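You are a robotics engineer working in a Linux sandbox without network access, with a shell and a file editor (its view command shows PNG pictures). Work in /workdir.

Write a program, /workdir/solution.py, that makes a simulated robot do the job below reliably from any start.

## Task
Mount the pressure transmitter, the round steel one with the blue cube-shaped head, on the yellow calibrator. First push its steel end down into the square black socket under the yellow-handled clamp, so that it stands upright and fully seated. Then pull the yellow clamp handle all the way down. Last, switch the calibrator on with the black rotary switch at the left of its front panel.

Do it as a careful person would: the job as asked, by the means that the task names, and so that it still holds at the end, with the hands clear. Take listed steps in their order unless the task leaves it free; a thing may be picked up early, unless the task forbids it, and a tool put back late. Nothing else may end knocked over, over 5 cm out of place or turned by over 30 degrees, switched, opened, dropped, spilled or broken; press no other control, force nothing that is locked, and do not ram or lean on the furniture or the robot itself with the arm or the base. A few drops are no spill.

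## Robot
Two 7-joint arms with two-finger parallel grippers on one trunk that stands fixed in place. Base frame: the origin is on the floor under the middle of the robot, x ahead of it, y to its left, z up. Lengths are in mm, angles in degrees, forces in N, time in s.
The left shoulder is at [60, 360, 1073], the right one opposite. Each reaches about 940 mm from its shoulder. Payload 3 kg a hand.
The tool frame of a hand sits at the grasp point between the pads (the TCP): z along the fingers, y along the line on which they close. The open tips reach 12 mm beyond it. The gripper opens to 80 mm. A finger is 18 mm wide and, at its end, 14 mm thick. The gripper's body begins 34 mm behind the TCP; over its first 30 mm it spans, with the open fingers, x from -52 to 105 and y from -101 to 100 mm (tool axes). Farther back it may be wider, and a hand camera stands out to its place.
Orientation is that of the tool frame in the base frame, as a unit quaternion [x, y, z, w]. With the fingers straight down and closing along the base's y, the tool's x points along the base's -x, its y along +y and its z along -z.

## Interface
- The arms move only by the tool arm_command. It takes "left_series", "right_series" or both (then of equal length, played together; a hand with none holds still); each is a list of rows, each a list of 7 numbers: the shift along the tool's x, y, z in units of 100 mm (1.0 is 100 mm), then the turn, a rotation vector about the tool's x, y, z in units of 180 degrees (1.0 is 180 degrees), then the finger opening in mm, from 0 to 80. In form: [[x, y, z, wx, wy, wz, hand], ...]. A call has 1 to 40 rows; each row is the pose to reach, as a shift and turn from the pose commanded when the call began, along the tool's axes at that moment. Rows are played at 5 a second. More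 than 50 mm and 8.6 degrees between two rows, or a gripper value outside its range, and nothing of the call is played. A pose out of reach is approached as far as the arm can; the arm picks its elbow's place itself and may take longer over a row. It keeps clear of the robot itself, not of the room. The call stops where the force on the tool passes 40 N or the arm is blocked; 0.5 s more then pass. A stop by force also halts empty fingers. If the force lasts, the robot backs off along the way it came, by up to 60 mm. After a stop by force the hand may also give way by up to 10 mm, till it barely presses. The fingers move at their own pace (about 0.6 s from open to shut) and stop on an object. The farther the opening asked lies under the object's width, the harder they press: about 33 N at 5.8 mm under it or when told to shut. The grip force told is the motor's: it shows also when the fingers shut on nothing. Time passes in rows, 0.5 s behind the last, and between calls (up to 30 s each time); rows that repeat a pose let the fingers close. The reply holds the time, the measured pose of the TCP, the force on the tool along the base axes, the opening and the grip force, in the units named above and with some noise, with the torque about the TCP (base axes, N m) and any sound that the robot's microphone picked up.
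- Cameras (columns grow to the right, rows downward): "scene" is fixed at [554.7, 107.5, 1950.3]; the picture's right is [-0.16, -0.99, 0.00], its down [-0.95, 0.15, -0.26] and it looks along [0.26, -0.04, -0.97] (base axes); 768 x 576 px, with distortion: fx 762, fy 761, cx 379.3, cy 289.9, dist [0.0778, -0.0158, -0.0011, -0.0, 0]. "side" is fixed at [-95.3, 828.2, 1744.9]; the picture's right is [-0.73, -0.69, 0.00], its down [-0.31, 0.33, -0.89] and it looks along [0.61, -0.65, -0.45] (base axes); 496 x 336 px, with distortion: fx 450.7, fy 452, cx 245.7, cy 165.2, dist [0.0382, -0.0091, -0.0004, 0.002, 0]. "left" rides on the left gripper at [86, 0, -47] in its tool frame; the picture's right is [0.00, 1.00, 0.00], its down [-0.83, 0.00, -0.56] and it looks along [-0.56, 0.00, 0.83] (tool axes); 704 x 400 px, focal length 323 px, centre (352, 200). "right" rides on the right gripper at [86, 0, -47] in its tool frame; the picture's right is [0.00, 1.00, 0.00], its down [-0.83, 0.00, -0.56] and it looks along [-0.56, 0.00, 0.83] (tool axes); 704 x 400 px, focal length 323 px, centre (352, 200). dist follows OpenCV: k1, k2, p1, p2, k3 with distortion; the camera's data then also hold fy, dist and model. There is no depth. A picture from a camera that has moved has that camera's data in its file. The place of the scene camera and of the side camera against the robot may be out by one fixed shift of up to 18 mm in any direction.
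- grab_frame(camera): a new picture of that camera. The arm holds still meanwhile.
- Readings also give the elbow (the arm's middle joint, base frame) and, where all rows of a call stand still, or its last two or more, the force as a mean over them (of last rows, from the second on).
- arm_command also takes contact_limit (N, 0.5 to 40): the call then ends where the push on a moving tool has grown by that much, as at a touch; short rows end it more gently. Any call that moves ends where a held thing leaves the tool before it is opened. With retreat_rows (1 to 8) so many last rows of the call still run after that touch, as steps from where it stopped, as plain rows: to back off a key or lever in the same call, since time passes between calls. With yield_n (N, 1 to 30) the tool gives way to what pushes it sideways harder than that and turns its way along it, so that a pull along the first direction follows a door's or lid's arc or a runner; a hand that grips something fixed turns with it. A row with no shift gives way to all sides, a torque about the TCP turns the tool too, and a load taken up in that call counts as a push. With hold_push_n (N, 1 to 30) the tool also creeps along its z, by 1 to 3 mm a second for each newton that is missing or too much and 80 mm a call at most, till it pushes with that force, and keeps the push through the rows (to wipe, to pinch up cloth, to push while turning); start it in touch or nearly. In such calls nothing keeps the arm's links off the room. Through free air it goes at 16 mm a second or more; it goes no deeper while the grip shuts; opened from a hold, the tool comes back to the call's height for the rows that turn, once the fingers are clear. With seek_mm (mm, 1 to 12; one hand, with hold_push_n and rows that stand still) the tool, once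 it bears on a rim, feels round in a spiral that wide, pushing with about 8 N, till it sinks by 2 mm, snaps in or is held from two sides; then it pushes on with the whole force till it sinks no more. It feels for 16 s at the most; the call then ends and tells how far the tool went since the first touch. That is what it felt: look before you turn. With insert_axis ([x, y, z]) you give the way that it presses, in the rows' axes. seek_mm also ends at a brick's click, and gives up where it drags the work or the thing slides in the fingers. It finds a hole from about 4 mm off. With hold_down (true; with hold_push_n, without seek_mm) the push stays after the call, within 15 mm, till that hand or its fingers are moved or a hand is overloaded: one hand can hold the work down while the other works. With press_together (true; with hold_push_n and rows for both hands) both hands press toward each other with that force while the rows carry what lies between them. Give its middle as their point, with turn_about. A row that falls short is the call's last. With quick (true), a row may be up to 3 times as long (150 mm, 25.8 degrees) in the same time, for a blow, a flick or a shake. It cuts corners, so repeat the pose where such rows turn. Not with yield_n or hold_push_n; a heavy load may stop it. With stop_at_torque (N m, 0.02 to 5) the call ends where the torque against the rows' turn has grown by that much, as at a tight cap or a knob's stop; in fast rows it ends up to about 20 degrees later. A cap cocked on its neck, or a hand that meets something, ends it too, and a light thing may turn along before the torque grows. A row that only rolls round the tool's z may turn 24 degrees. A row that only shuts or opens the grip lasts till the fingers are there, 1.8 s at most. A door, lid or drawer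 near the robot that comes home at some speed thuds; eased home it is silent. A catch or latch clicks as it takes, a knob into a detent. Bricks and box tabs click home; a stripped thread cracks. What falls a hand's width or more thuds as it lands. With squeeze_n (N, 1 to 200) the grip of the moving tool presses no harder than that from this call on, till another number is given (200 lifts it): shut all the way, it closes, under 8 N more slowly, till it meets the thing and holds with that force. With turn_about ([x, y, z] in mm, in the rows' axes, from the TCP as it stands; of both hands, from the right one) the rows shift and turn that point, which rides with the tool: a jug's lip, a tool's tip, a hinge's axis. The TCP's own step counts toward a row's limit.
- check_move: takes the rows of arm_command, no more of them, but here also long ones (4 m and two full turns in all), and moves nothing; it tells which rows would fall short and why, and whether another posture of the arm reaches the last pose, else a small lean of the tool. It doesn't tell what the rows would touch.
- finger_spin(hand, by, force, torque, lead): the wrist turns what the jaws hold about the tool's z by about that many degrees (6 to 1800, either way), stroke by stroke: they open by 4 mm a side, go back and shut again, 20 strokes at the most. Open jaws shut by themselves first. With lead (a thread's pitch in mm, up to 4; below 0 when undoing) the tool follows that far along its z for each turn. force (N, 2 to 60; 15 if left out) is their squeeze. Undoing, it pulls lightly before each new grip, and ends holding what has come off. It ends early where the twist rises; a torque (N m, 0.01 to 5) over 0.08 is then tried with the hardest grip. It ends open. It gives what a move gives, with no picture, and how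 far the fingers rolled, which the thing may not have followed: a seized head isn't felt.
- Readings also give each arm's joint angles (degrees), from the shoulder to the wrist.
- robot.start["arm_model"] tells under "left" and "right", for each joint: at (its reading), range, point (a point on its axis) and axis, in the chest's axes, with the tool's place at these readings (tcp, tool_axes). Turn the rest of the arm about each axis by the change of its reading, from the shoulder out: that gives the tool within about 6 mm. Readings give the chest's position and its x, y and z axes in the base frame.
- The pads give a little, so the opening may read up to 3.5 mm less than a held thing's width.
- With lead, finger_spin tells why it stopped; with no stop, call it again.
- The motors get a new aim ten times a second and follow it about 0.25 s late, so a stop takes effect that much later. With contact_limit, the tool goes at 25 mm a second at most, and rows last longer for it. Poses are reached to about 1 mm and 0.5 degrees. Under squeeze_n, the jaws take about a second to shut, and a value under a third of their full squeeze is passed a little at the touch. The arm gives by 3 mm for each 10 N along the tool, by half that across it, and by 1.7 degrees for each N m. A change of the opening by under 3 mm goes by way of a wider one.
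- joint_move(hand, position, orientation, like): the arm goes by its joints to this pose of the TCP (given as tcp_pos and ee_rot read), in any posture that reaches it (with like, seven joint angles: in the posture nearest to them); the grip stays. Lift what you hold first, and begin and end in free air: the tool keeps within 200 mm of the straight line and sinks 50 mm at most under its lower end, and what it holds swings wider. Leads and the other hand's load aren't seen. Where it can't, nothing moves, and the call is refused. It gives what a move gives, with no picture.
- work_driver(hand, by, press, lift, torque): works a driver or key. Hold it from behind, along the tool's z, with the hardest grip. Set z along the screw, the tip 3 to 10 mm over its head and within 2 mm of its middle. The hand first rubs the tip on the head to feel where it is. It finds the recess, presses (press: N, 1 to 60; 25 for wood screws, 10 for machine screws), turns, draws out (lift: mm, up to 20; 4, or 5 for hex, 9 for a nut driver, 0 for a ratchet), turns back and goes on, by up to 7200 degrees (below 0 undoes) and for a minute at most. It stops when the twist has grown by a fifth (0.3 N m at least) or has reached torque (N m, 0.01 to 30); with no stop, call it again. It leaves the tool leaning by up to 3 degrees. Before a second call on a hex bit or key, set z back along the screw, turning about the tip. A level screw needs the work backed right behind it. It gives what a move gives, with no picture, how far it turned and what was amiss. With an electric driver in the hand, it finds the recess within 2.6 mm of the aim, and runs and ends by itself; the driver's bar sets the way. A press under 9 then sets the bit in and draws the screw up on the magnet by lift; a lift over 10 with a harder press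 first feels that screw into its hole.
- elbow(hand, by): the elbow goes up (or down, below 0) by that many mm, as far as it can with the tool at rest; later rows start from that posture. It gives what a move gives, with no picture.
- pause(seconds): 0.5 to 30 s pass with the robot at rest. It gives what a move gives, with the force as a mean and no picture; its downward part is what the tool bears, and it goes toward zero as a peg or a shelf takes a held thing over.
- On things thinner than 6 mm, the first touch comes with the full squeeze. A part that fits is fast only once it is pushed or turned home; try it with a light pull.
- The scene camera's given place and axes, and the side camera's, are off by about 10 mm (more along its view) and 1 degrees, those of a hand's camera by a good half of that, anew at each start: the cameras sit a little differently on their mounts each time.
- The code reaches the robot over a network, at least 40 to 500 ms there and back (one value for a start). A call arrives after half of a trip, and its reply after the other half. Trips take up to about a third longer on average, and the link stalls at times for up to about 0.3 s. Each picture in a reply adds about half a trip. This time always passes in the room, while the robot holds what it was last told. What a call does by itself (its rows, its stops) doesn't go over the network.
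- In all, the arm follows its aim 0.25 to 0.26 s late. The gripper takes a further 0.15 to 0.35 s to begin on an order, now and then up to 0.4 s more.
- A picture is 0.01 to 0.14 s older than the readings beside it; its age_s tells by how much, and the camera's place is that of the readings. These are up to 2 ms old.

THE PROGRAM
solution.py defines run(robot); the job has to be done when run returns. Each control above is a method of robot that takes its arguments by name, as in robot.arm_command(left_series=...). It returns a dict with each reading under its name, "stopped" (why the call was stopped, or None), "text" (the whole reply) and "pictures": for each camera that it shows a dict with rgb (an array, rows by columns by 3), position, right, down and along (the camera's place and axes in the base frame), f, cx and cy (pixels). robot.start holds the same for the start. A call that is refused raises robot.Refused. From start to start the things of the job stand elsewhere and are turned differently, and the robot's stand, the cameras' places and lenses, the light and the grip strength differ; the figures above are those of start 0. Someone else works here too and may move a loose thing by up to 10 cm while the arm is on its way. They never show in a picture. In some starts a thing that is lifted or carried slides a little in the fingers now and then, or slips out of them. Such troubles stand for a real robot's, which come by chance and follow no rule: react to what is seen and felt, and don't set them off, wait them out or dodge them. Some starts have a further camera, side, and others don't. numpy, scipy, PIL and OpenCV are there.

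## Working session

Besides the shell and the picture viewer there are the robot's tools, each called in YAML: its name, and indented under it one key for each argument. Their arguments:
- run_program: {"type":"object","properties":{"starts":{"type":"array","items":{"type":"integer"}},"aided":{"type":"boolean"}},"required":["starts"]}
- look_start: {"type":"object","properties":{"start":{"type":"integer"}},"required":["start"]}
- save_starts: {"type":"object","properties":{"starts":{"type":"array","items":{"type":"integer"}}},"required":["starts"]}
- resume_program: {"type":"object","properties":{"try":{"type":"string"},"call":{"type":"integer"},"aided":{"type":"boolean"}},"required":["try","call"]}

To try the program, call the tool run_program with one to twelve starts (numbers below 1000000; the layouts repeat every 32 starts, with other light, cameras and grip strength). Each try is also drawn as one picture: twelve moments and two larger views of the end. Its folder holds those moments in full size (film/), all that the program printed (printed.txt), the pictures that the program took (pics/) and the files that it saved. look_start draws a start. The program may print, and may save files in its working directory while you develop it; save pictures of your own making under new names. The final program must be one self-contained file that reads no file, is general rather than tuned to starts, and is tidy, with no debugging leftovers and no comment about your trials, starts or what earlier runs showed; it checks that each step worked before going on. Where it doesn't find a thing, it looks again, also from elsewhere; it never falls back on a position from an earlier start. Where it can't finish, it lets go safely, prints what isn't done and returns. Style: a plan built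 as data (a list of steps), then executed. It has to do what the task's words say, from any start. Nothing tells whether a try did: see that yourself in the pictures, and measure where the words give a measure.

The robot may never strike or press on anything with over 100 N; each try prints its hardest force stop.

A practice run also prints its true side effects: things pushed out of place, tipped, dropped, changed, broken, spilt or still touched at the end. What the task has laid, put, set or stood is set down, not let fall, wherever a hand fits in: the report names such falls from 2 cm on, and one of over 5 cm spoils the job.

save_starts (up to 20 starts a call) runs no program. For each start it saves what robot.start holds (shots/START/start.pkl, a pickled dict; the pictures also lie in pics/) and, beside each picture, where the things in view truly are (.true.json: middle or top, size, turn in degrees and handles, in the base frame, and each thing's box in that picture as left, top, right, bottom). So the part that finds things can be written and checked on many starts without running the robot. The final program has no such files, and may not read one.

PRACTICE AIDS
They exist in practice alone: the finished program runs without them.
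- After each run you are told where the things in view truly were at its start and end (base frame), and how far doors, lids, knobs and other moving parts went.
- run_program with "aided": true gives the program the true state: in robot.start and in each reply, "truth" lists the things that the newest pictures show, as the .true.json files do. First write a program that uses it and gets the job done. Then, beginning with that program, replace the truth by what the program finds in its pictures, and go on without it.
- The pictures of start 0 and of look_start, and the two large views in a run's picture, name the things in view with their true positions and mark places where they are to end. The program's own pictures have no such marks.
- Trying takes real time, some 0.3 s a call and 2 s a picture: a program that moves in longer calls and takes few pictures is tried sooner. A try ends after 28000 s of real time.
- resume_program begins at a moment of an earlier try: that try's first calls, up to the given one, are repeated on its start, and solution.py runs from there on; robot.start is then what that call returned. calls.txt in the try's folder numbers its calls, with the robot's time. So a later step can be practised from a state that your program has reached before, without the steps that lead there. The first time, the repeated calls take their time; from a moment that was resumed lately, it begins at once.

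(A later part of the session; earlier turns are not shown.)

```bash
cd /workdir; cat src/b_motion.py
```

```text
# ---------------------------------------------------------------- moving the arms

Stroke = namedtuple("Stroke", "cost poses gap detail")     # a path of the tool and its least clearance
Choice = namedtuple("Choice", "score arm joints stroke")   # who plays it, from which posture

LEAST_GAP, LEAST_SLACK = 6, 6
JOINT_STEP = np.array([30, 30, 40, 35, 50, 50, 70])
HAND_BULK = np.array([[0, 0, -60, 115], [0, 0, -170, 55], [0, 0, -250, 50]], float)


class Cell:
    """The robot and what is known of the things around it."""

    def __init__(self, robot):
        self.robot, self.reading = robot, robot.start
        self.rig = None
        self.lever = LEVER_UP
        self.transmitter = None
        self.clutter = []
        self.arms = [Arm(self, side) for side in ("left", "right")]

    def to_rig(self, frames):
        return np.linalg.inv(self.rig) @ frames

    def obstacles(self, lever=True, transmitter=True):
        boxes = ROOM + FIXTURES + self.clutter + (self.lever if lever else [])
        if transmitter and self.transmitter is not None:
            centres, radii = place(self.transmitter, TRANSMITTER[:, :3]), TRANSMITTER[:, 3:]
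            boxes = boxes + [((centres - radii).min(0), (centres + radii).max(0))]
        return boxes


class Arm:
    def __init__(self, cell, side):
        self.cell, self.side = cell, side
        self.chain = Chain(cell.robot.start, side)
        self.aim = self.reported()      # the pose last commanded, base frame
        self.offset = np.zeros(3)       # where the tool is by its camera, less where it reads
        self.opening = 80
        self.sounds = ""

    def read(self, name):
        return np.array(self.cell.reading[f"{self.side}_{name}"], float)

    def reported(self):
        return pose(Rotation.from_quat(self.read("ee_rot")).as_matrix(), self.read("tcp_pos"))

    def tool(self):
        return self.cell.to_rig(shifted(self.reported(), self.offset))

    def force(self):
        return self.read("ft_force") @ self.cell.rig[:3, :3]

    def width(self):
        return float(self.read("gripper_width"))

    # -- planning

    def bulk(self, joints):
        """Centres and radii of spheres around the arm and its hand, base frame."""
        around_hand = place(self.chain.forward(joints)[0], HAND_BULK[:, :3])
        return (np.concatenate([self.chain.links(joints), around_hand], 1),
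                np.r_[Chain.LINK_RADII, HAND_BULK[:, 3]])

    def link_gaps(self, joints, boxes):
        """Clearance of the links from the boxes, and of the whole arm from the rest of the robot."""
        other = next(arm for arm in self.cell.arms if arm is not self)
        centres, radii = self.bulk(joints)
        links = len(Chain.LINK_RADII)
        gaps = box_gaps(place(np.linalg.inv(self.cell.rig), centres[:, :links]), boxes) - radii[:links]
        theirs, their_radii = other.bulk(other.read("joint angles")[None])
        theirs, their_radii = np.r_[theirs[0], TRUNK[:, :3]], np.r_[their_radii, TRUNK[:, 3]]
        between = np.linalg.norm(centres[:, 3:, None] - theirs, axis=-1) - radii[3:, None] - their_radii
        folded = np.linalg.norm(centres[:, links:, None] - centres[:, None, :6], axis=-1)
        folded -= radii[links:, None] + radii[:6]
        return np.min([gaps.min(1), between.min((1, 2)), folded.min((1, 2))], 0)

    def reaches(self, poses):
        """Which of the poses the arm reaches with something to spare."""
        if not len(poses):
            return np.zeros(0, bool)
        joints, index = self.chain.postures(self.cell.rig @ np.array(poses))
        return np.isin(np.arange(len(poses)), index[self.chain.slack(joints) > LEAST_SLACK])

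    def best(self, strokes, boxes):
        """The stroke and the first posture with the most to spare all along the way, or None."""
        strokes = [stroke for stroke in strokes if stroke.gap >= LEAST_GAP]
        if not strokes:
            return None
        length = max(len(stroke.poses) for stroke in strokes)
        paths = self.cell.rig @ np.array([s.poses[np.minimum(np.arange(length), len(s.poses) - 1)] for s in strokes])
        first, index = self.chain.postures(paths[:, 0])
        joints, slack, room = first, np.full(len(index), 20.0), np.full(len(index), 40.0)
        for k in range(length):
            if not len(index):
                return None
            joints, reached = self.chain.solve(paths[index, k], joints, 4)
            slack = np.minimum(slack, self.chain.slack(joints))
            room = np.minimum(room, self.link_gaps(joints, boxes))
            good = reached & (slack > LEAST_SLACK) & (room > LEAST_GAP)
            first, index, joints, slack, room = (a[good] for a in (first, index, joints, slack, room))
        if not len(index):
            return None
        merit = np.array([min(stroke.gap, 20) - stroke.cost for stroke in strokes])
        distance = np.abs(first - self.read("joint angles")).sum(1)
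        score = merit[index] + 0.6 * slack + 0.3 * room - 0.006 * distance
        k = np.argmax(score)
        return Choice(score[k], self, first[k], strokes[index[k]])

    def route(self, goal):
        """Postures that lead to the goal through free air, and their least clearance."""
        boxes, shape = self.cell.obstacles(), hand(self.opening)

        def steps(corners, size):
            counts = [int(np.ceil(np.max(np.abs(b - a) / size))) + 1 for a, b in zip(corners, corners[1:])]
            return np.vstack([np.linspace(a, b, n)[1:] for a, b, n in zip(corners, corners[1:], counts)])

        def gap(joints):
            tools = self.cell.to_rig(self.chain.forward(joints)[0])
            return min(clearance(tools, shape, boxes).min(), self.link_gaps(joints, boxes).min() + 25)

        now = self.read("joint angles")
        ends = np.array([now, goal])
        wanted = min(gap(ends) - 4, 40)
        random = np.random.default_rng(0)
        lifted = self.chain.forward(ends)[0]
        detours = []
        for lift in ((-40, 0, 40), (-90, 0, 60), (-60, 0, 160), (-170, 0, 120), (-150, 0, 300)):
            raised = np.array([shifted(tool, self.cell.rig[:3, :3] @ lift) for tool in lifted])
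            a, b = self.chain.solve(raised, ends, 20)[0]
            detours += [[a], [b], [(a + b) / 2], [a, b]]
            detours += [[a, np.clip((a + b) / 2 + noise, self.chain.low + 10, self.chain.high - 10), b]
                        for noise in random.normal(0, 25, (8, 7))]
        routes = [[now, *vias, goal] for vias in [[]] + sorted(detours, key=len)]
        best = None
        for corners in routes:
            found = gap(steps(corners, JOINT_STEP / 10))
            if best is None or found > best[1]:
                best = steps(corners, JOINT_STEP), found
            if found >= wanted:
                break
        return best

    # -- acting

    def note(self, reply):
        self.cell.reading = reply
        self.sounds += "".join(line for line in reply["text"].splitlines() if line.startswith("heard"))
        if reply["stopped"] or "out of reach" in reply["text"]:
            self.aim = self.reported()
            return False
        return True

    def travel(self, goal, target=None):
        """Take the empty hand to a posture, and with a target exactly to that pose."""
        if np.abs(goal - self.read("joint angles")).max() < 2:
            return
        postures, gap = self.route(goal)
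        if gap < LEAST_GAP:
            raise Trouble(f"the {self.side} arm has no free way")
        tools = self.chain.forward(postures)[0]
        if target is not None:
            tools[-1] = self.cell.rig @ target
        for k, (posture, tool) in enumerate(zip(postures, tools), 1):
            try:
                reply = self.cell.robot.joint_move(
                    hand=self.side, position=tool[:3, 3].tolist(), like=posture.tolist(),
                    orientation=Rotation.from_matrix(tool[:3, :3]).as_quat().tolist())
            except self.cell.robot.Refused as refusal:
                if k == len(postures):
                    raise Trouble(f"the {self.side} arm cannot get there: {refusal}")
                continue
            self.aim = tool
            if not self.note(reply):
                raise Trouble(f"the {self.side} arm was stopped on its way")

    def begin(self, choice, opening):
        """Go to where the chosen stroke starts."""
        self.travel(choice.joints, choice.stroke.poses[0])
        self.grip(opening)

    def send(self, aims, **options):
        """Play base frame poses as rows; False if that ended early."""
        for first in range(0, len(aims), 40):
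            part = np.array(aims[first:first + 40])
            moves = np.linalg.inv(self.aim) @ part
            rows = np.c_[moves[:, :3, 3] / 100, Rotation.from_matrix(moves[:, :3, :3]).as_rotvec() / np.pi,
                         np.full(len(part), self.opening)]
            reply = self.cell.robot.arm_command(**{f"{self.side}_series": rows.tolist()}, **options)
            self.aim = part[-1]
            if not self.note(reply):
                return False
        return True

    def go(self, *poses, mm=25, dwell=1, **options):
        """Move the tool along straight legs through the poses; False if it ended early."""
        aims = polyline([self.aim] + [shifted(self.cell.rig @ p, -self.offset) for p in poses], mm)
        return self.send([*aims[1:], *[aims[-1]] * dwell], **options)

    def move(self, *poses, **options):
        if not self.go(*poses, **options):
            raise Trouble(f"the {self.side} hand was stopped: {self.cell.reading['stopped'] or 'out of reach'}")

    def settle(self, target, within=0.7):
        """Take out what a move has left over, in free air."""
        for _ in range(4):
            distance, angle = apart(self.tool(), target)
            if distance < within and angle < 0.6 * within:
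                break
            self.aim = self.reported()
            self.move(target, mm=5, dwell=2)

    def grip(self, opening):
        if opening != self.opening:
            self.opening = opening
            self.send([self.aim] * 4)


def choose(arms, strokes, boxes):
    """The best arm and stroke; strokes is a list, or a function that gives the list for an arm."""
    found = [arm.best(strokes(arm) if callable(strokes) else strokes, boxes) for arm in arms]
    return max(filter(None, found), key=lambda choice: choice.score, default=None)


# ---------------------------------------------------------------- the strokes of the job

Transfer = namedtuple("Transfer", "grip goal carry")

APPROACH, GRASP_OPENING, HOVER = 75, 60, RIM + 7
PITCHES = (-30, -15, 0, 15, 25, 35, 42, 48, 55, 62)
CAGE_OPENING, HANDLE_OPENING = 28, 64
SWITCH_ATTITUDES = [(1, -48, 75, -75), (-1, -58, 67, 104), (-1, -32, 79, 107), (-1, -6, 72, 48),
                    (-1, -6, 60, 52), (1, 1, 54, -128), (1, -11, 77, -137)]


def look_strokes(target, heading, elevation, distance, boxes):
    """Poses from which the hand's camera sees the target, the nearer to the wish the cheaper."""
    strokes = []
    for swing, dip, far in lattice((0, -15, 15, -30, 30, -50, 50), (0, -15, 12), (1, 1.2, 1.5)):
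        tool = pose(attitude(heading + swing, 56 - elevation - dip))
        camera = tool @ CAMERA
        tool = shifted(tool, target - camera[:3, 3] - far * distance * camera[:3, 2])
        cost = 0.15 * abs(swing) + 0.2 * abs(dip) + 15 * (far - 1)
        strokes.append(Stroke(cost, tool[None], clearance([tool], hand(80), boxes)[0] - 25, None))
    return strokes


def grip_on_head(face, pitch, higher=0):
    """The tool's pose in the frame of the transmitter that it holds."""
    return pose(attitude(face, pitch), (0, 0, GRIP_HEIGHT + higher))


def pitch_cost(pitch):
    return 0.15 * abs(pitch - 40)


def usable(arm, tools, boxes):
    """Which tool poses are in reach and free to be approached."""
    tools = np.array(tools)
    _, first, back = np.unique(tools.round(2) + 0.0, axis=0, return_index=True, return_inverse=True)
    free = np.ones(len(first), bool)
    for distance in np.linspace(0, APPROACH, 4):
        free[free] = clearance(tools[first][free] @ pose(position=-distance * Z), hand(GRASP_OPENING), boxes) >= LEAST_GAP
    free[free] = arm.reaches(tools[first][free])
    return free[back.ravel()]


def grasps(arm, source, boxes):
    """(cost, tool pose, grip) for taking the head; shutting fingers turn it square to themselves."""
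    found = [(pitch_cost(pitch) + 0.2 * abs(twist) + 6 * (face % 180 != 0) + 0.6 * higher,
              source @ grip_on_head(face + twist, pitch, higher), grip_on_head(face, pitch, higher))
             for face, twist, pitch, higher in lattice((0, 90, 180, 270), (0, -15, 15, -30, 30), PITCHES, (0, 6))]
    good = itertools.compress(found, usable(arm, [tool for _, tool, _ in found], boxes))
    return sorted(good, key=lambda grasp: grasp[0])[:40]


def carry_routes(start, end):
    """Ways for the tool from a grasp to over the goal: the low and short ones first."""
    for extra, height in ((0, GRIP_HEIGHT + 42), (3, GRIP_HEIGHT + 105)):
        raised = shifted(start, (height - start[2, 3]) * Z)
        if not extra:
            yield 0, [raised, end]
        for front in (-75, -125):
            before = shifted(end, (front - end[0, 3], 0, 0))
            entry = [shifted(before, (height - end[2, 3]) * Z), before, end]
            yield extra, [raised, *entry]
            if raised[0, 3] > front:
                yield extra, [raised, shifted(raised, (front - raised[0, 3], 0, 0)), *entry]


def transfer_strokes(arm, source, goals, boxes):
    """Ways for the arm to take the transmitter from the source to one of the (cost, pose) goals."""
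    pairs = [(cost + extra, start, grip, goal) for cost, start, grip in grasps(arm, source, boxes)
             for extra, goal in goals]
    if not pairs:
        return []
    ends = [goal @ grip for _, _, grip, goal in pairs]
    costs = [pair[0] + 0.01 * apart(pair[1], end)[1] + 3 * abs(end[0, 1]) for pair, end in zip(pairs, ends)]
    good = usable(arm, ends, boxes)
    opened, shut = hand(GRASP_OPENING), hand(HEAD_WIDTH)
    strokes = []
    for k in [k for k in np.argsort(costs) if good[k]][:70]:
        (_, start, grip, goal), cost, end = pairs[k], costs[k], ends[k]
        over = shifted(end, (HOVER - goal[2, 3]) * Z)
        load = np.c_[place(np.linalg.inv(grip), TRANSMITTER[:, :3]), TRANSMITTER[:, 3]]
        in_and_out = np.r_[polyline([backed(start, APPROACH), start]), polyline([end, backed(end, APPROACH)])]
        limit = min(clearance(in_and_out, opened, boxes).min(), 18)
        found = []
        for extra, carry in carry_routes(start, over):
            gap = min(limit, clearance(polyline([start, *carry]), shut, boxes).min(),
                      clearance(polyline(carry, 12), load, boxes).min() + 12)
            found.append((gap - extra, gap, extra, carry))
            if gap >= limit:
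                break
        _, gap, extra, carry = max(found, key=lambda entry: entry[0])
        poses = polyline([backed(start, APPROACH), start, *carry, end, backed(end, APPROACH)], 40, 15)
        strokes.append(Stroke(cost + extra, poses, gap, Transfer(grip, goal, carry)))
    return strokes


def seats():
    return [(0, pose(turn(Z, yaw), SEAT * Z)) for yaw in range(0, 360, 15)]


def stopovers(arms, boxes):
    """Free places and turns on the bench from which one of the arms can go on to the socket."""
    spots = lattice((-100, -155), range(-100, 201, 50), (40,))
    room = box_gaps(spots, [box for box in boxes if box is not BENCH])
    order = np.argsort(-np.minimum(room, 70) + 0.05 * np.abs(spots[:, 1] - 60))
    stands = [pose(turn(Z, yaw), spots[k] * [1, 1, 0]) for k in order[:5] if room[k] > 40 for yaw in range(0, 360, 30)]
    costs = np.full(len(stands), np.inf)
    for arm, pitch in itertools.product(arms, PITCHES):
        grip = grip_on_head(0, pitch)
        if stands and usable(arm, [seat @ grip for _, seat in seats()], boxes).any():
            good = usable(arm, [stand @ grip for stand in stands], boxes)
            costs[good] = np.minimum(costs[good], pitch_cost(pitch))
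    return [(cost, stand @ pose(turn(Z, half))) for cost, stand in zip(costs, stands) if cost < np.inf
            for half in (0, 180)]


def cage(grasp, degrees):
    """The tool pose around the clamp's handle when that is pulled down by so much."""
    first, last, sign = grasp
    lever = lever_at(degrees)
    along = unit(first + (last - first) * min(degrees / LEVER_SWING, 1))
    across = sign * unit(np.cross(along, lever[:3, :3] @ HANDLE_AXIS))
    return pose(np.c_[np.cross(across, along), across, along], place(lever, HANDLE - 5 * HANDLE_AXIS))


def clamp_strokes(boxes):
    """Ways to take the handle loosely between the fingers, from the side, and to lead it down."""
    angles = np.linspace(0, LEVER_SWING + 4, 10)
    levers = np.array([lever_at(angle) for angle in angles])
    shape = hand(HANDLE_OPENING)
    strokes = []
    for heading, pitch, swing, end_pitch, sign in lattice((-75, -60, -45, 45, 60, 75), (60, 75, 88), (0, 15),
                                                          (45, 60, 75), (1, -1)):
        grasp = (attitude(heading, pitch)[:, 2], attitude(heading + swing * np.sign(heading), end_pitch)[:, 2], sign)
        arc = np.array([cage(grasp, angle) for angle in angles])
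        squareness = np.abs((arc[:, :3, 1] * levers[:, :3, 0]).sum(1)).min()
        if squareness > 0.6:
            poses = np.array([backed(arc[0], 90), backed(arc[0], 45), *arc, backed(arc[-1], 45), backed(arc[-1], 90)])
            gap = min(clearance(poses, shape, boxes).min(), clearance(np.linalg.inv(levers) @ arc, PALM, LEVER).min())
            strokes.append(Stroke(8 * (1 - squareness), poses, gap, grasp))
    return strokes


def switch_strokes(boxes):
    """Ways to push the upper end of the switch's bar to the right with one fingertip."""
    strokes = []
    for rank, (side, *angles) in enumerate(SWITCH_ATTITUDES):
        rotation = attitude(*angles)
        tip = lattice(range(-9, 10), side * np.arange(40, 55), range(-9, 13)) @ rotation.T
        depth = SWITCH_FACE + 10 - tip[:, 0].max()
        tip = tip[tip[:, 0] + depth >= SWITCH_FACE]
        corner = tip[np.argmin(tip @ [0, 0.82, 0.57])]
        origin = pose(rotation, (depth, *(SWITCH - corner)[1:]))
        beside = 15 + corner[1] - tip[:, 1].min()
        push = [shifted(origin, (0, y, z)) for y, z in ((beside, 4), (8, 4.5), (2, 6), (-4, 6.5), (-15, 5))]
        for extra, way in enumerate((rotation[:, 2], unit(rotation[:, 2] + X), X)):
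            entry = [shifted(push[0], -distance * way) for distance in (90, 30)]
            poses = polyline([*entry, *push[:4]], 15)
            shape = hand(80)
            fingertip = (shape[:, 2] > -12) & (side * shape[:, 1] > 0)
            gap = clearance(poses, shape[~fingertip], boxes).min()
            strokes.append(Stroke(0.5 * rank + extra, poses, gap, (entry, push)))
    return strokes
```

```bash
cd /workdir; cat src/d_job.py; echo -------; cat solution.py; echo -------; cat dev.py; echo ------; cat bench.py; echo -----; cat build.py; cat grid.py; cat brief.py
```

```text
# ---------------------------------------------------------------- the job

REST_POSTURES = [np.array([swing, -35, 0, 105, 0, 105, 0], float) for swing in (-15, 0, -35, 15)]
SURVEY_TARGET = np.array([-20.0, 20, 40])


class Job:
    def __init__(self, robot):
        self.cell = Cell(robot)
        self.eyes = Eyes(self.cell)
        self.arm = None         # the arm at work
        self.holding = None     # the grip on the transmitter while it is in the hand

    # -- looking

    def rest(self, arm):
        """Put an arm out of the way."""
        for posture in REST_POSTURES:
            if arm.route(posture)[1] > 20:
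                return arm.travel(posture)

    def look_at(self, target, swing=0, elevation=55, distance=400):
        """Take a picture of the target with the working hand, from about its shoulder's side."""
        way = target - place(np.linalg.inv(self.cell.rig), self.arm.chain.shoulder)
        heading = np.clip(np.degrees(np.arctan2(way[1], way[0])), -40, 20) + swing
        boxes = self.cell.obstacles()
        choice = self.arm.best(look_strokes(target, heading, elevation, distance, boxes), boxes)
        if choice is None:
            raise Trouble(f"the {self.arm.side} hand finds no place to look from")
        self.arm.begin(choice, 80)
        return self.eyes.look(self.arm)

    def employ(self, arm):
        """Put this arm to work and the other at rest, and measure the scene with its camera."""
        self.arm = arm
        self.rest(next(other for other in self.cell.arms if other is not arm))
        self.eyes.survey([self.look_at(SURVEY_TARGET, swing) for swing in (25, -25)])

    def pick_arm(self, strokes, **which):
        """Choose a stroke; the arm at work is kept unless the other one does clearly better."""
        def best(arm):
            boxes = self.cell.obstacles(**which)
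            return arm.best(strokes(arm, boxes), boxes)

        choice = best(self.arm)
        if choice is None or choice.score < 24:
            other = next(arm for arm in self.cell.arms if arm is not self.arm)
            self.rest(self.arm)
            rival = best(other)
            if rival and (choice is None or rival.score > choice.score + 5):
                self.employ(other)
                return best(other)
        return choice

    def find_calibrator(self):
        self.eyes.find_rig()
        self.employ(min(self.cell.arms, key=lambda arm: np.linalg.norm(arm.chain.shoulder - self.cell.rig[:3, 3])))

    # -- the transmitter

    def is_seated(self):
        frame = self.cell.transmitter
        return frame is not None and tilt(frame) < 4 and np.all(np.abs(frame[:3, 3] - SEAT * Z) < (7, 3.5, 3))

    def mount(self):
        for _ in range(8):
            if self.is_seated():
                return
            source = self.cell.transmitter
            choice = self.pick_arm(lambda arm, boxes: transfer_strokes(arm, source, seats(), boxes), transmitter=False)
            if choice is None:
                goals = stopovers(self.cell.arms, self.cell.obstacles(transmitter=False))
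                choice = self.pick_arm(lambda arm, boxes: transfer_strokes(arm, source, goals, boxes), transmitter=False)
            if choice is None:
                raise Trouble("no hand can take the transmitter where it is")
            if self.pick_up(choice, source):
                self.put_down(choice.stroke.detail)
        raise Trouble("the transmitter did not get into the socket")

    def pick_up(self, choice, source):
        """Grasp the transmitter; False if it is no longer where the stroke expects it."""
        arm = self.arm
        arm.begin(choice, GRASP_OPENING)
        seen = self.cell.transmitter = self.eyes.track(self.eyes.look(arm), source)
        distance, angle = apart(seen, source)
        if distance > 6 or angle > 10:
            return False
        grasp = shifted(backed(choice.stroke.poses[0], -APPROACH), seen[:3, 3] - source[:3, 3])
        arm.move(backed(grasp, 30))
        arm.move(grasp, mm=5, contact_limit=6)
        arm.settle(grasp, 1.5)
        arm.grip(0)
        if not HEAD_WIDTH - 4 < arm.width() < HEAD_WIDTH + 18:
            raise Trouble("the fingers did not get hold of the transmitter's head")
        self.holding = np.linalg.inv(self.eyes.track(self.eyes.look(arm), arm.tool() @ np.linalg.inv(choice.stroke.detail.grip))) @ arm.tool()
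        return True

    def put_down(self, transfer):
        arm = self.arm
        arm.move(*transfer.carry, mm=20)
        view = self.eyes.look(arm)
        self.holding = np.linalg.inv(self.eyes.track(view, arm.tool() @ np.linalg.inv(self.holding))) @ arm.tool()
        end = transfer.goal @ self.holding
        if transfer.goal[2, 3] == SEAT:
            self.insert(end)
        arm.go(shifted(arm.tool(), (end[2, 3] - 6 - arm.tool()[2, 3]) * Z), mm=4, contact_limit=10)
        arm.grip(GRASP_OPENING)
        self.holding = None
        arm.move(backed(arm.tool(), APPROACH))
        self.cell.transmitter = self.eyes.track(self.eyes.look(arm), transfer.goal)

    def insert(self, seated):
        arm = self.arm
        over = shifted(seated, (HOVER - SEAT) * Z)
        arm.move(over)
        arm.settle(over)
        if not arm.go(shifted(seated, 8 * Z), mm=3, contact_limit=4):
            arm.send([arm.aim] * 2, hold_push_n=10, seek_mm=5, insert_axis=(-arm.tool()[2, :3]).tolist())

    # -- the clamp

    def pull_clamp(self):
        choice = self.pick_arm(lambda arm, boxes: clamp_strokes(boxes), lever=False)
        if choice is None:
            raise Trouble("no hand reaches the clamp's handle")
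        arm, grasp = self.arm, choice.stroke.detail
        arm.begin(choice, HANDLE_OPENING)
        self.eyes.look(arm)
        arm.move(cage(grasp, 0), mm=15)
        arm.grip(CAGE_OPENING)
        arm.sounds = ""
        arm.move(*[cage(grasp, angle) for angle in range(3, LEVER_SWING - 8, 3)], dwell=0)
        arm.go(*[cage(grasp, angle) for angle in range(LEVER_SWING - 8, LEVER_SWING + 9)], contact_limit=14)
        self.cell.lever = LEVER_DOWN
        arm.grip(HANDLE_OPENING)
        arm.move(backed(cage(grasp, LEVER_SWING), 90))
        self.eyes.look(arm)

    # -- the switch

    def switch_on(self):
        choice = self.pick_arm(lambda arm, boxes: switch_strokes(boxes))
        if choice is None:
            raise Trouble("no hand reaches the switch")
        arm = self.arm
        (far, near), push = choice.stroke.detail
        arm.begin(choice, 80)
        self.eyes.look(arm)
        arm.move(near, mm=15)
        self.eyes.look(arm)
        arm.settle(near)
        arm.move(push[0], mm=5, contact_limit=6)
        arm.settle(push[0])
        arm.sounds = ""
        arm.go(*push[1:], mm=1.5, contact_limit=13)
        arm.move(shifted(push[1], 3 * Z), mm=4)
        arm.move(near, far, mm=12)
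        self.eyes.look(arm)

    def withdraw(self):
        self.rest(self.arm)


Step = namedtuple("Step", "name action")

PLAN = [
    Step("find the calibrator", Job.find_calibrator),
    Step("seat the transmitter in the socket", Job.mount),
    Step("pull the clamp handle down", Job.pull_clamp),
    Step("switch the calibrator on", Job.switch_on),
    Step("take the hands away", Job.withdraw),
]


def run(robot):
    job = Job(robot)
    for step in PLAN:
        step.action(job)
-------
import sys,traceback; sys.path.insert(0,'/workdir')
from dev import *
import main
class Eyes:
    def __init__(s,cell): s.c=cell;s.seen={}
    def find_rig(s): s.c.rig=rig_of(s.c.robot.start);s.note(s.c.robot.start);s.c.transmitter=item_of(s.c.robot.start,s.c.rig)
    def note(s,r):
        Fi=np.linalg.inv(s.c.rig)
        for t in things(r):
            if t['name'] in('data logger','meter register'):
                c=place(Fi,t['centre']);h=np.abs(Fi[:3,:3]@turn(Z,t['yaw']))@np.array(t['size'])/2;s.seen[tuple(t['centre'])]=(c-h,c+h)
        s.c.clutter=list(s.seen.values())
    def look(s,a):
        r=snap(a,sys._getframe(1).f_code.co_name);s.note(r);return r
    def survey(s,views):
        t=item_of(views[-1],s.c.rig)
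        if t is not None: s.c.transmitter=t
    def track(s,v,guess):
        t=named(v).get('pressure transmitter')
        if not t or t['tilt']>8: raise Trouble('lost')
        return item_of(v,s.c.rig)
main.Eyes=Eyes
note=Arm.note
def note2(a,reply):
    ok=note(a,reply);f=sys._getframe(1);n=[]
    while f and len(n)<4: n.append(f.f_code.co_name);f=f.f_back
    if 'travel' not in n or not ok: say(a,a.side[0]+' '+'<'.join(x for x in n if x not in('send','go','move')))
    return ok
Arm.note=note2
def run(robot):
    job=Job(robot)
    try:
        for step in PLAN: print('==',step.name);step.action(job)
    except Trouble as e:
        print('TROUBLE',e)
        a=job.arm;snap(a,'trouble');job.cell.transmitter=None
        a.grip(80);a.go(backed(a.tool(),60));a.go(shifted(a.tool(),100*Z))
        for sw in(25,-25): job.look_at(SURVEY_TARGET,sw)
    finally: pickle.dump(LOG,open('log.pkl','wb'));print('END'+' '*1500)
-------
import sys,pickle;sys.path.insert(0,'/workdir')
import build
from main import *
np.set_printoptions(suppress=True,precision=1,linewidth=200)
def things(r):
    t=r['truth']
    return t['things'] if isinstance(t,dict) else t
def named(r): return {x['name']:x for x in things(r)}
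def rig_of(r):
    po=named(r)['transmitter port'];return pose(turn(Z,po['yaw']+90),[*po['top'][:2],850])
def item_of(r,rig):
    t=named(r).get('pressure transmitter')
    return t and np.linalg.inv(rig)@pose(turn(Z,t['yaw']-90),np.array(t['centre'])-48*Z)
def say(a,tag=''):
    r=a.cell.reading;extra=[l for l in r['text'].split('\n') if not l.startswith(('left_','right_','chest','time'))and 'joints allow' not in l]
    print(tag,'t',r['time'],'p',a.tool()[:3,3],'F',a.force(),'M',(a.read('ft_torque')@a.cell.rig[:3,:3]).round(2).tolist(),'w',a.width(),a.read('finger_force'),'q',a.read('joint angles').round().astype(int),extra)
LOG=[]
def snap(a,tag=''):
    r=a.cell.robot.grab_frame(camera=a.side);LOG.append((tag,a.side,a.cell.reading,r));p=r['pictures'][a.side]
    a.offset=(pose(np.array([p['right'],p['down'],p['along']]).T,p['position'])@np.linalg.inv(CAMERA))[:3,3]-a.reported()[:3,3]
    t=named(r).get('pressure transmitter')
    if t: print('   truth',place(np.linalg.inv(a.cell.rig),t['centre']),t['yaw'],t['tilt'],'tool',a.tool()[:3,3])
    return r
------
import pickle,numpy as np,cv2,json,glob
from lib import *
from grid import grid
def load(i):
    s=pickle.load(open(f'shots/{i}/start.pkl','rb'));T={}
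    for f in glob.glob(f'shots/{i}/pics/*.true.json'):
        for t in json.load(open(f))['things']: T[t['name']]=t
    po=T['transmitter port'];F=pose(rot(Z,po['yaw']+90),[*po['top'][:2],0])
    return s,T,F
def project(p,X):
    R=np.array([p['right'],p['down'],p['along']]).T
    q=(X-p['position'])@R;x=q[...,0]/q[...,2];y=q[...,1]/q[...,2]
    if 'dist' in p:
        k1,k2,p1,p2,k3=p['dist'];r2=x*x+y*y;g=1+k1*r2+k2*r2*r2+k3*r2**3
        x,y=x*g+2*p1*x*y+p2*(r2+2*x*x),y*g+p1*(r2+2*y*y)+2*p2*x*y
    return np.stack([x*p['f']+p['cx']-.5,y*p.get('fy',p['f'])+p['cy']-.5],-1)
def top(p,F,z,s=1.2,ur=(420,-260),vr=(800,-560),step=50):
    a=np.arange(vr[0],vr[1],-1/s);b=np.arange(ur[0],ur[1],-1/s)
    X=np.zeros((len(b),len(a),3));X[...,0]=b[:,None];X[...,1]=a;X[...,2]=z
    m=project(p,X@F[:3,:3].T+F[:3,3]).astype(np.float32)
    im=cv2.remap(p['rgb'][...,::-1].copy(),m[...,0],m[...,1],cv2.INTER_CUBIC);ov=im.copy()
    for t in range(-600,900,step):
        x=int((vr[0]-t)*s);cv2.line(ov,(x,0),(x,2000),(0,255,0),1);cv2.putText(im,str(t),(x,12),0,0.4,(0,0,255),1)
        y=int((ur[0]-t)*s);cv2.line(ov,(0,y),(3000,y),(0,255,0),1);cv2.putText(im,str(t),(0,y),0,0.4,(0,0,255),1)
    return cv2.addWeighted(im,.75,ov,.25,0)
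if __name__=='__main__':
    s,T,F=load(14);s2,T2,F2=load(6)
    a=top(s['pictures']['scene'],F,850)
    for i in range(32):
        _,T,Fi=load(i);c=np.linalg.inv(Fi)@np.r_[T['pressure transmitter']['centre'],1]
        x,y=int((800-c[1])*1.2),int((420-c[0])*1.2);g=np.radians(T['pressure transmitter']['yaw']-90-T['transmitter port']['yaw']-90)
        cv2.circle(a,(x,y),5,(0,0,255),-1);cv2.line(a,(x,y),(int(x-25*np.sin(g)),int(y-25*np.cos(g))),(0,0,255),2);cv2.putText(a,str(i),(x+6,y+14),0,0.45,(0,0,0),1)
        sh=[(np.linalg.inv(Fi)@[60,yy,1073,1])[:2].round() for yy in(360,-360)]
        print(i,c[:2].round(),round((np.degrees(g)+180)%360-180),'shoulders',*sh)
    grid([a,top(s2['pictures']['scene'],F2,990)],'work/a.png',1)
-----
import glob
open('/workdir/main.py','w').write(''.join(open(f).read() for f in sorted(glob.glob('/workdir/src/[a-z]_*.py'))))
import cv2,glob,numpy as np,sys
def grid(ims,out,cols=2):
    h=max(i.shape[0] for i in ims);w=max(i.shape[1] for i in ims)
    ims=[cv2.copyMakeBorder(i,0,h-i.shape[0],0,w-i.shape[1],cv2.BORDER_CONSTANT) for i in ims]
    while len(ims)%cols: ims.append(ims[0]*0)
    cv2.imwrite(out,np.vstack([np.hstack(ims[i:i+cols]) for i in range(0,len(ims),cols)]))
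def load(f,s=1.0):
    im=cv2.imread(f)
    if 'left' in f.split('/')[-1] or 'right' in f.split('/')[-1]: im=cv2.rotate(im,cv2.ROTATE_180)
    im=cv2.resize(im,None,fx=s,fy=s,interpolation=cv2.INTER_CUBIC if s>1 else cv2.INTER_AREA)
    cv2.putText(im,f.split('/')[-1][:-4],(4,16),0,0.5,(0,0,255),1)
    return im
if __name__=='__main__':
    out,cols,s=sys.argv[1],int(sys.argv[2]),float(sys.argv[3])
    grid([load(f,s) for f in sys.argv[4:]],out,cols)
import sys,glob,re
for n in sys.argv[1:]:
  for d in sorted(glob.glob(f'/workdir/runs/{n}_start*')):
    print('#####',d.split('/')[-1])
    for l in open(d+'/printed.txt'):
        l=l.rstrip()
        if any(k in l for k in('TROUBLE','Trace','Error','heard','out of reach','left the','held thing','slip','not done','Not done')) or ('stopped' in l and 'as much as was asked' not in l): print('  ',re.sub(r' M \[[^]]*\]','',l)[:260])
```

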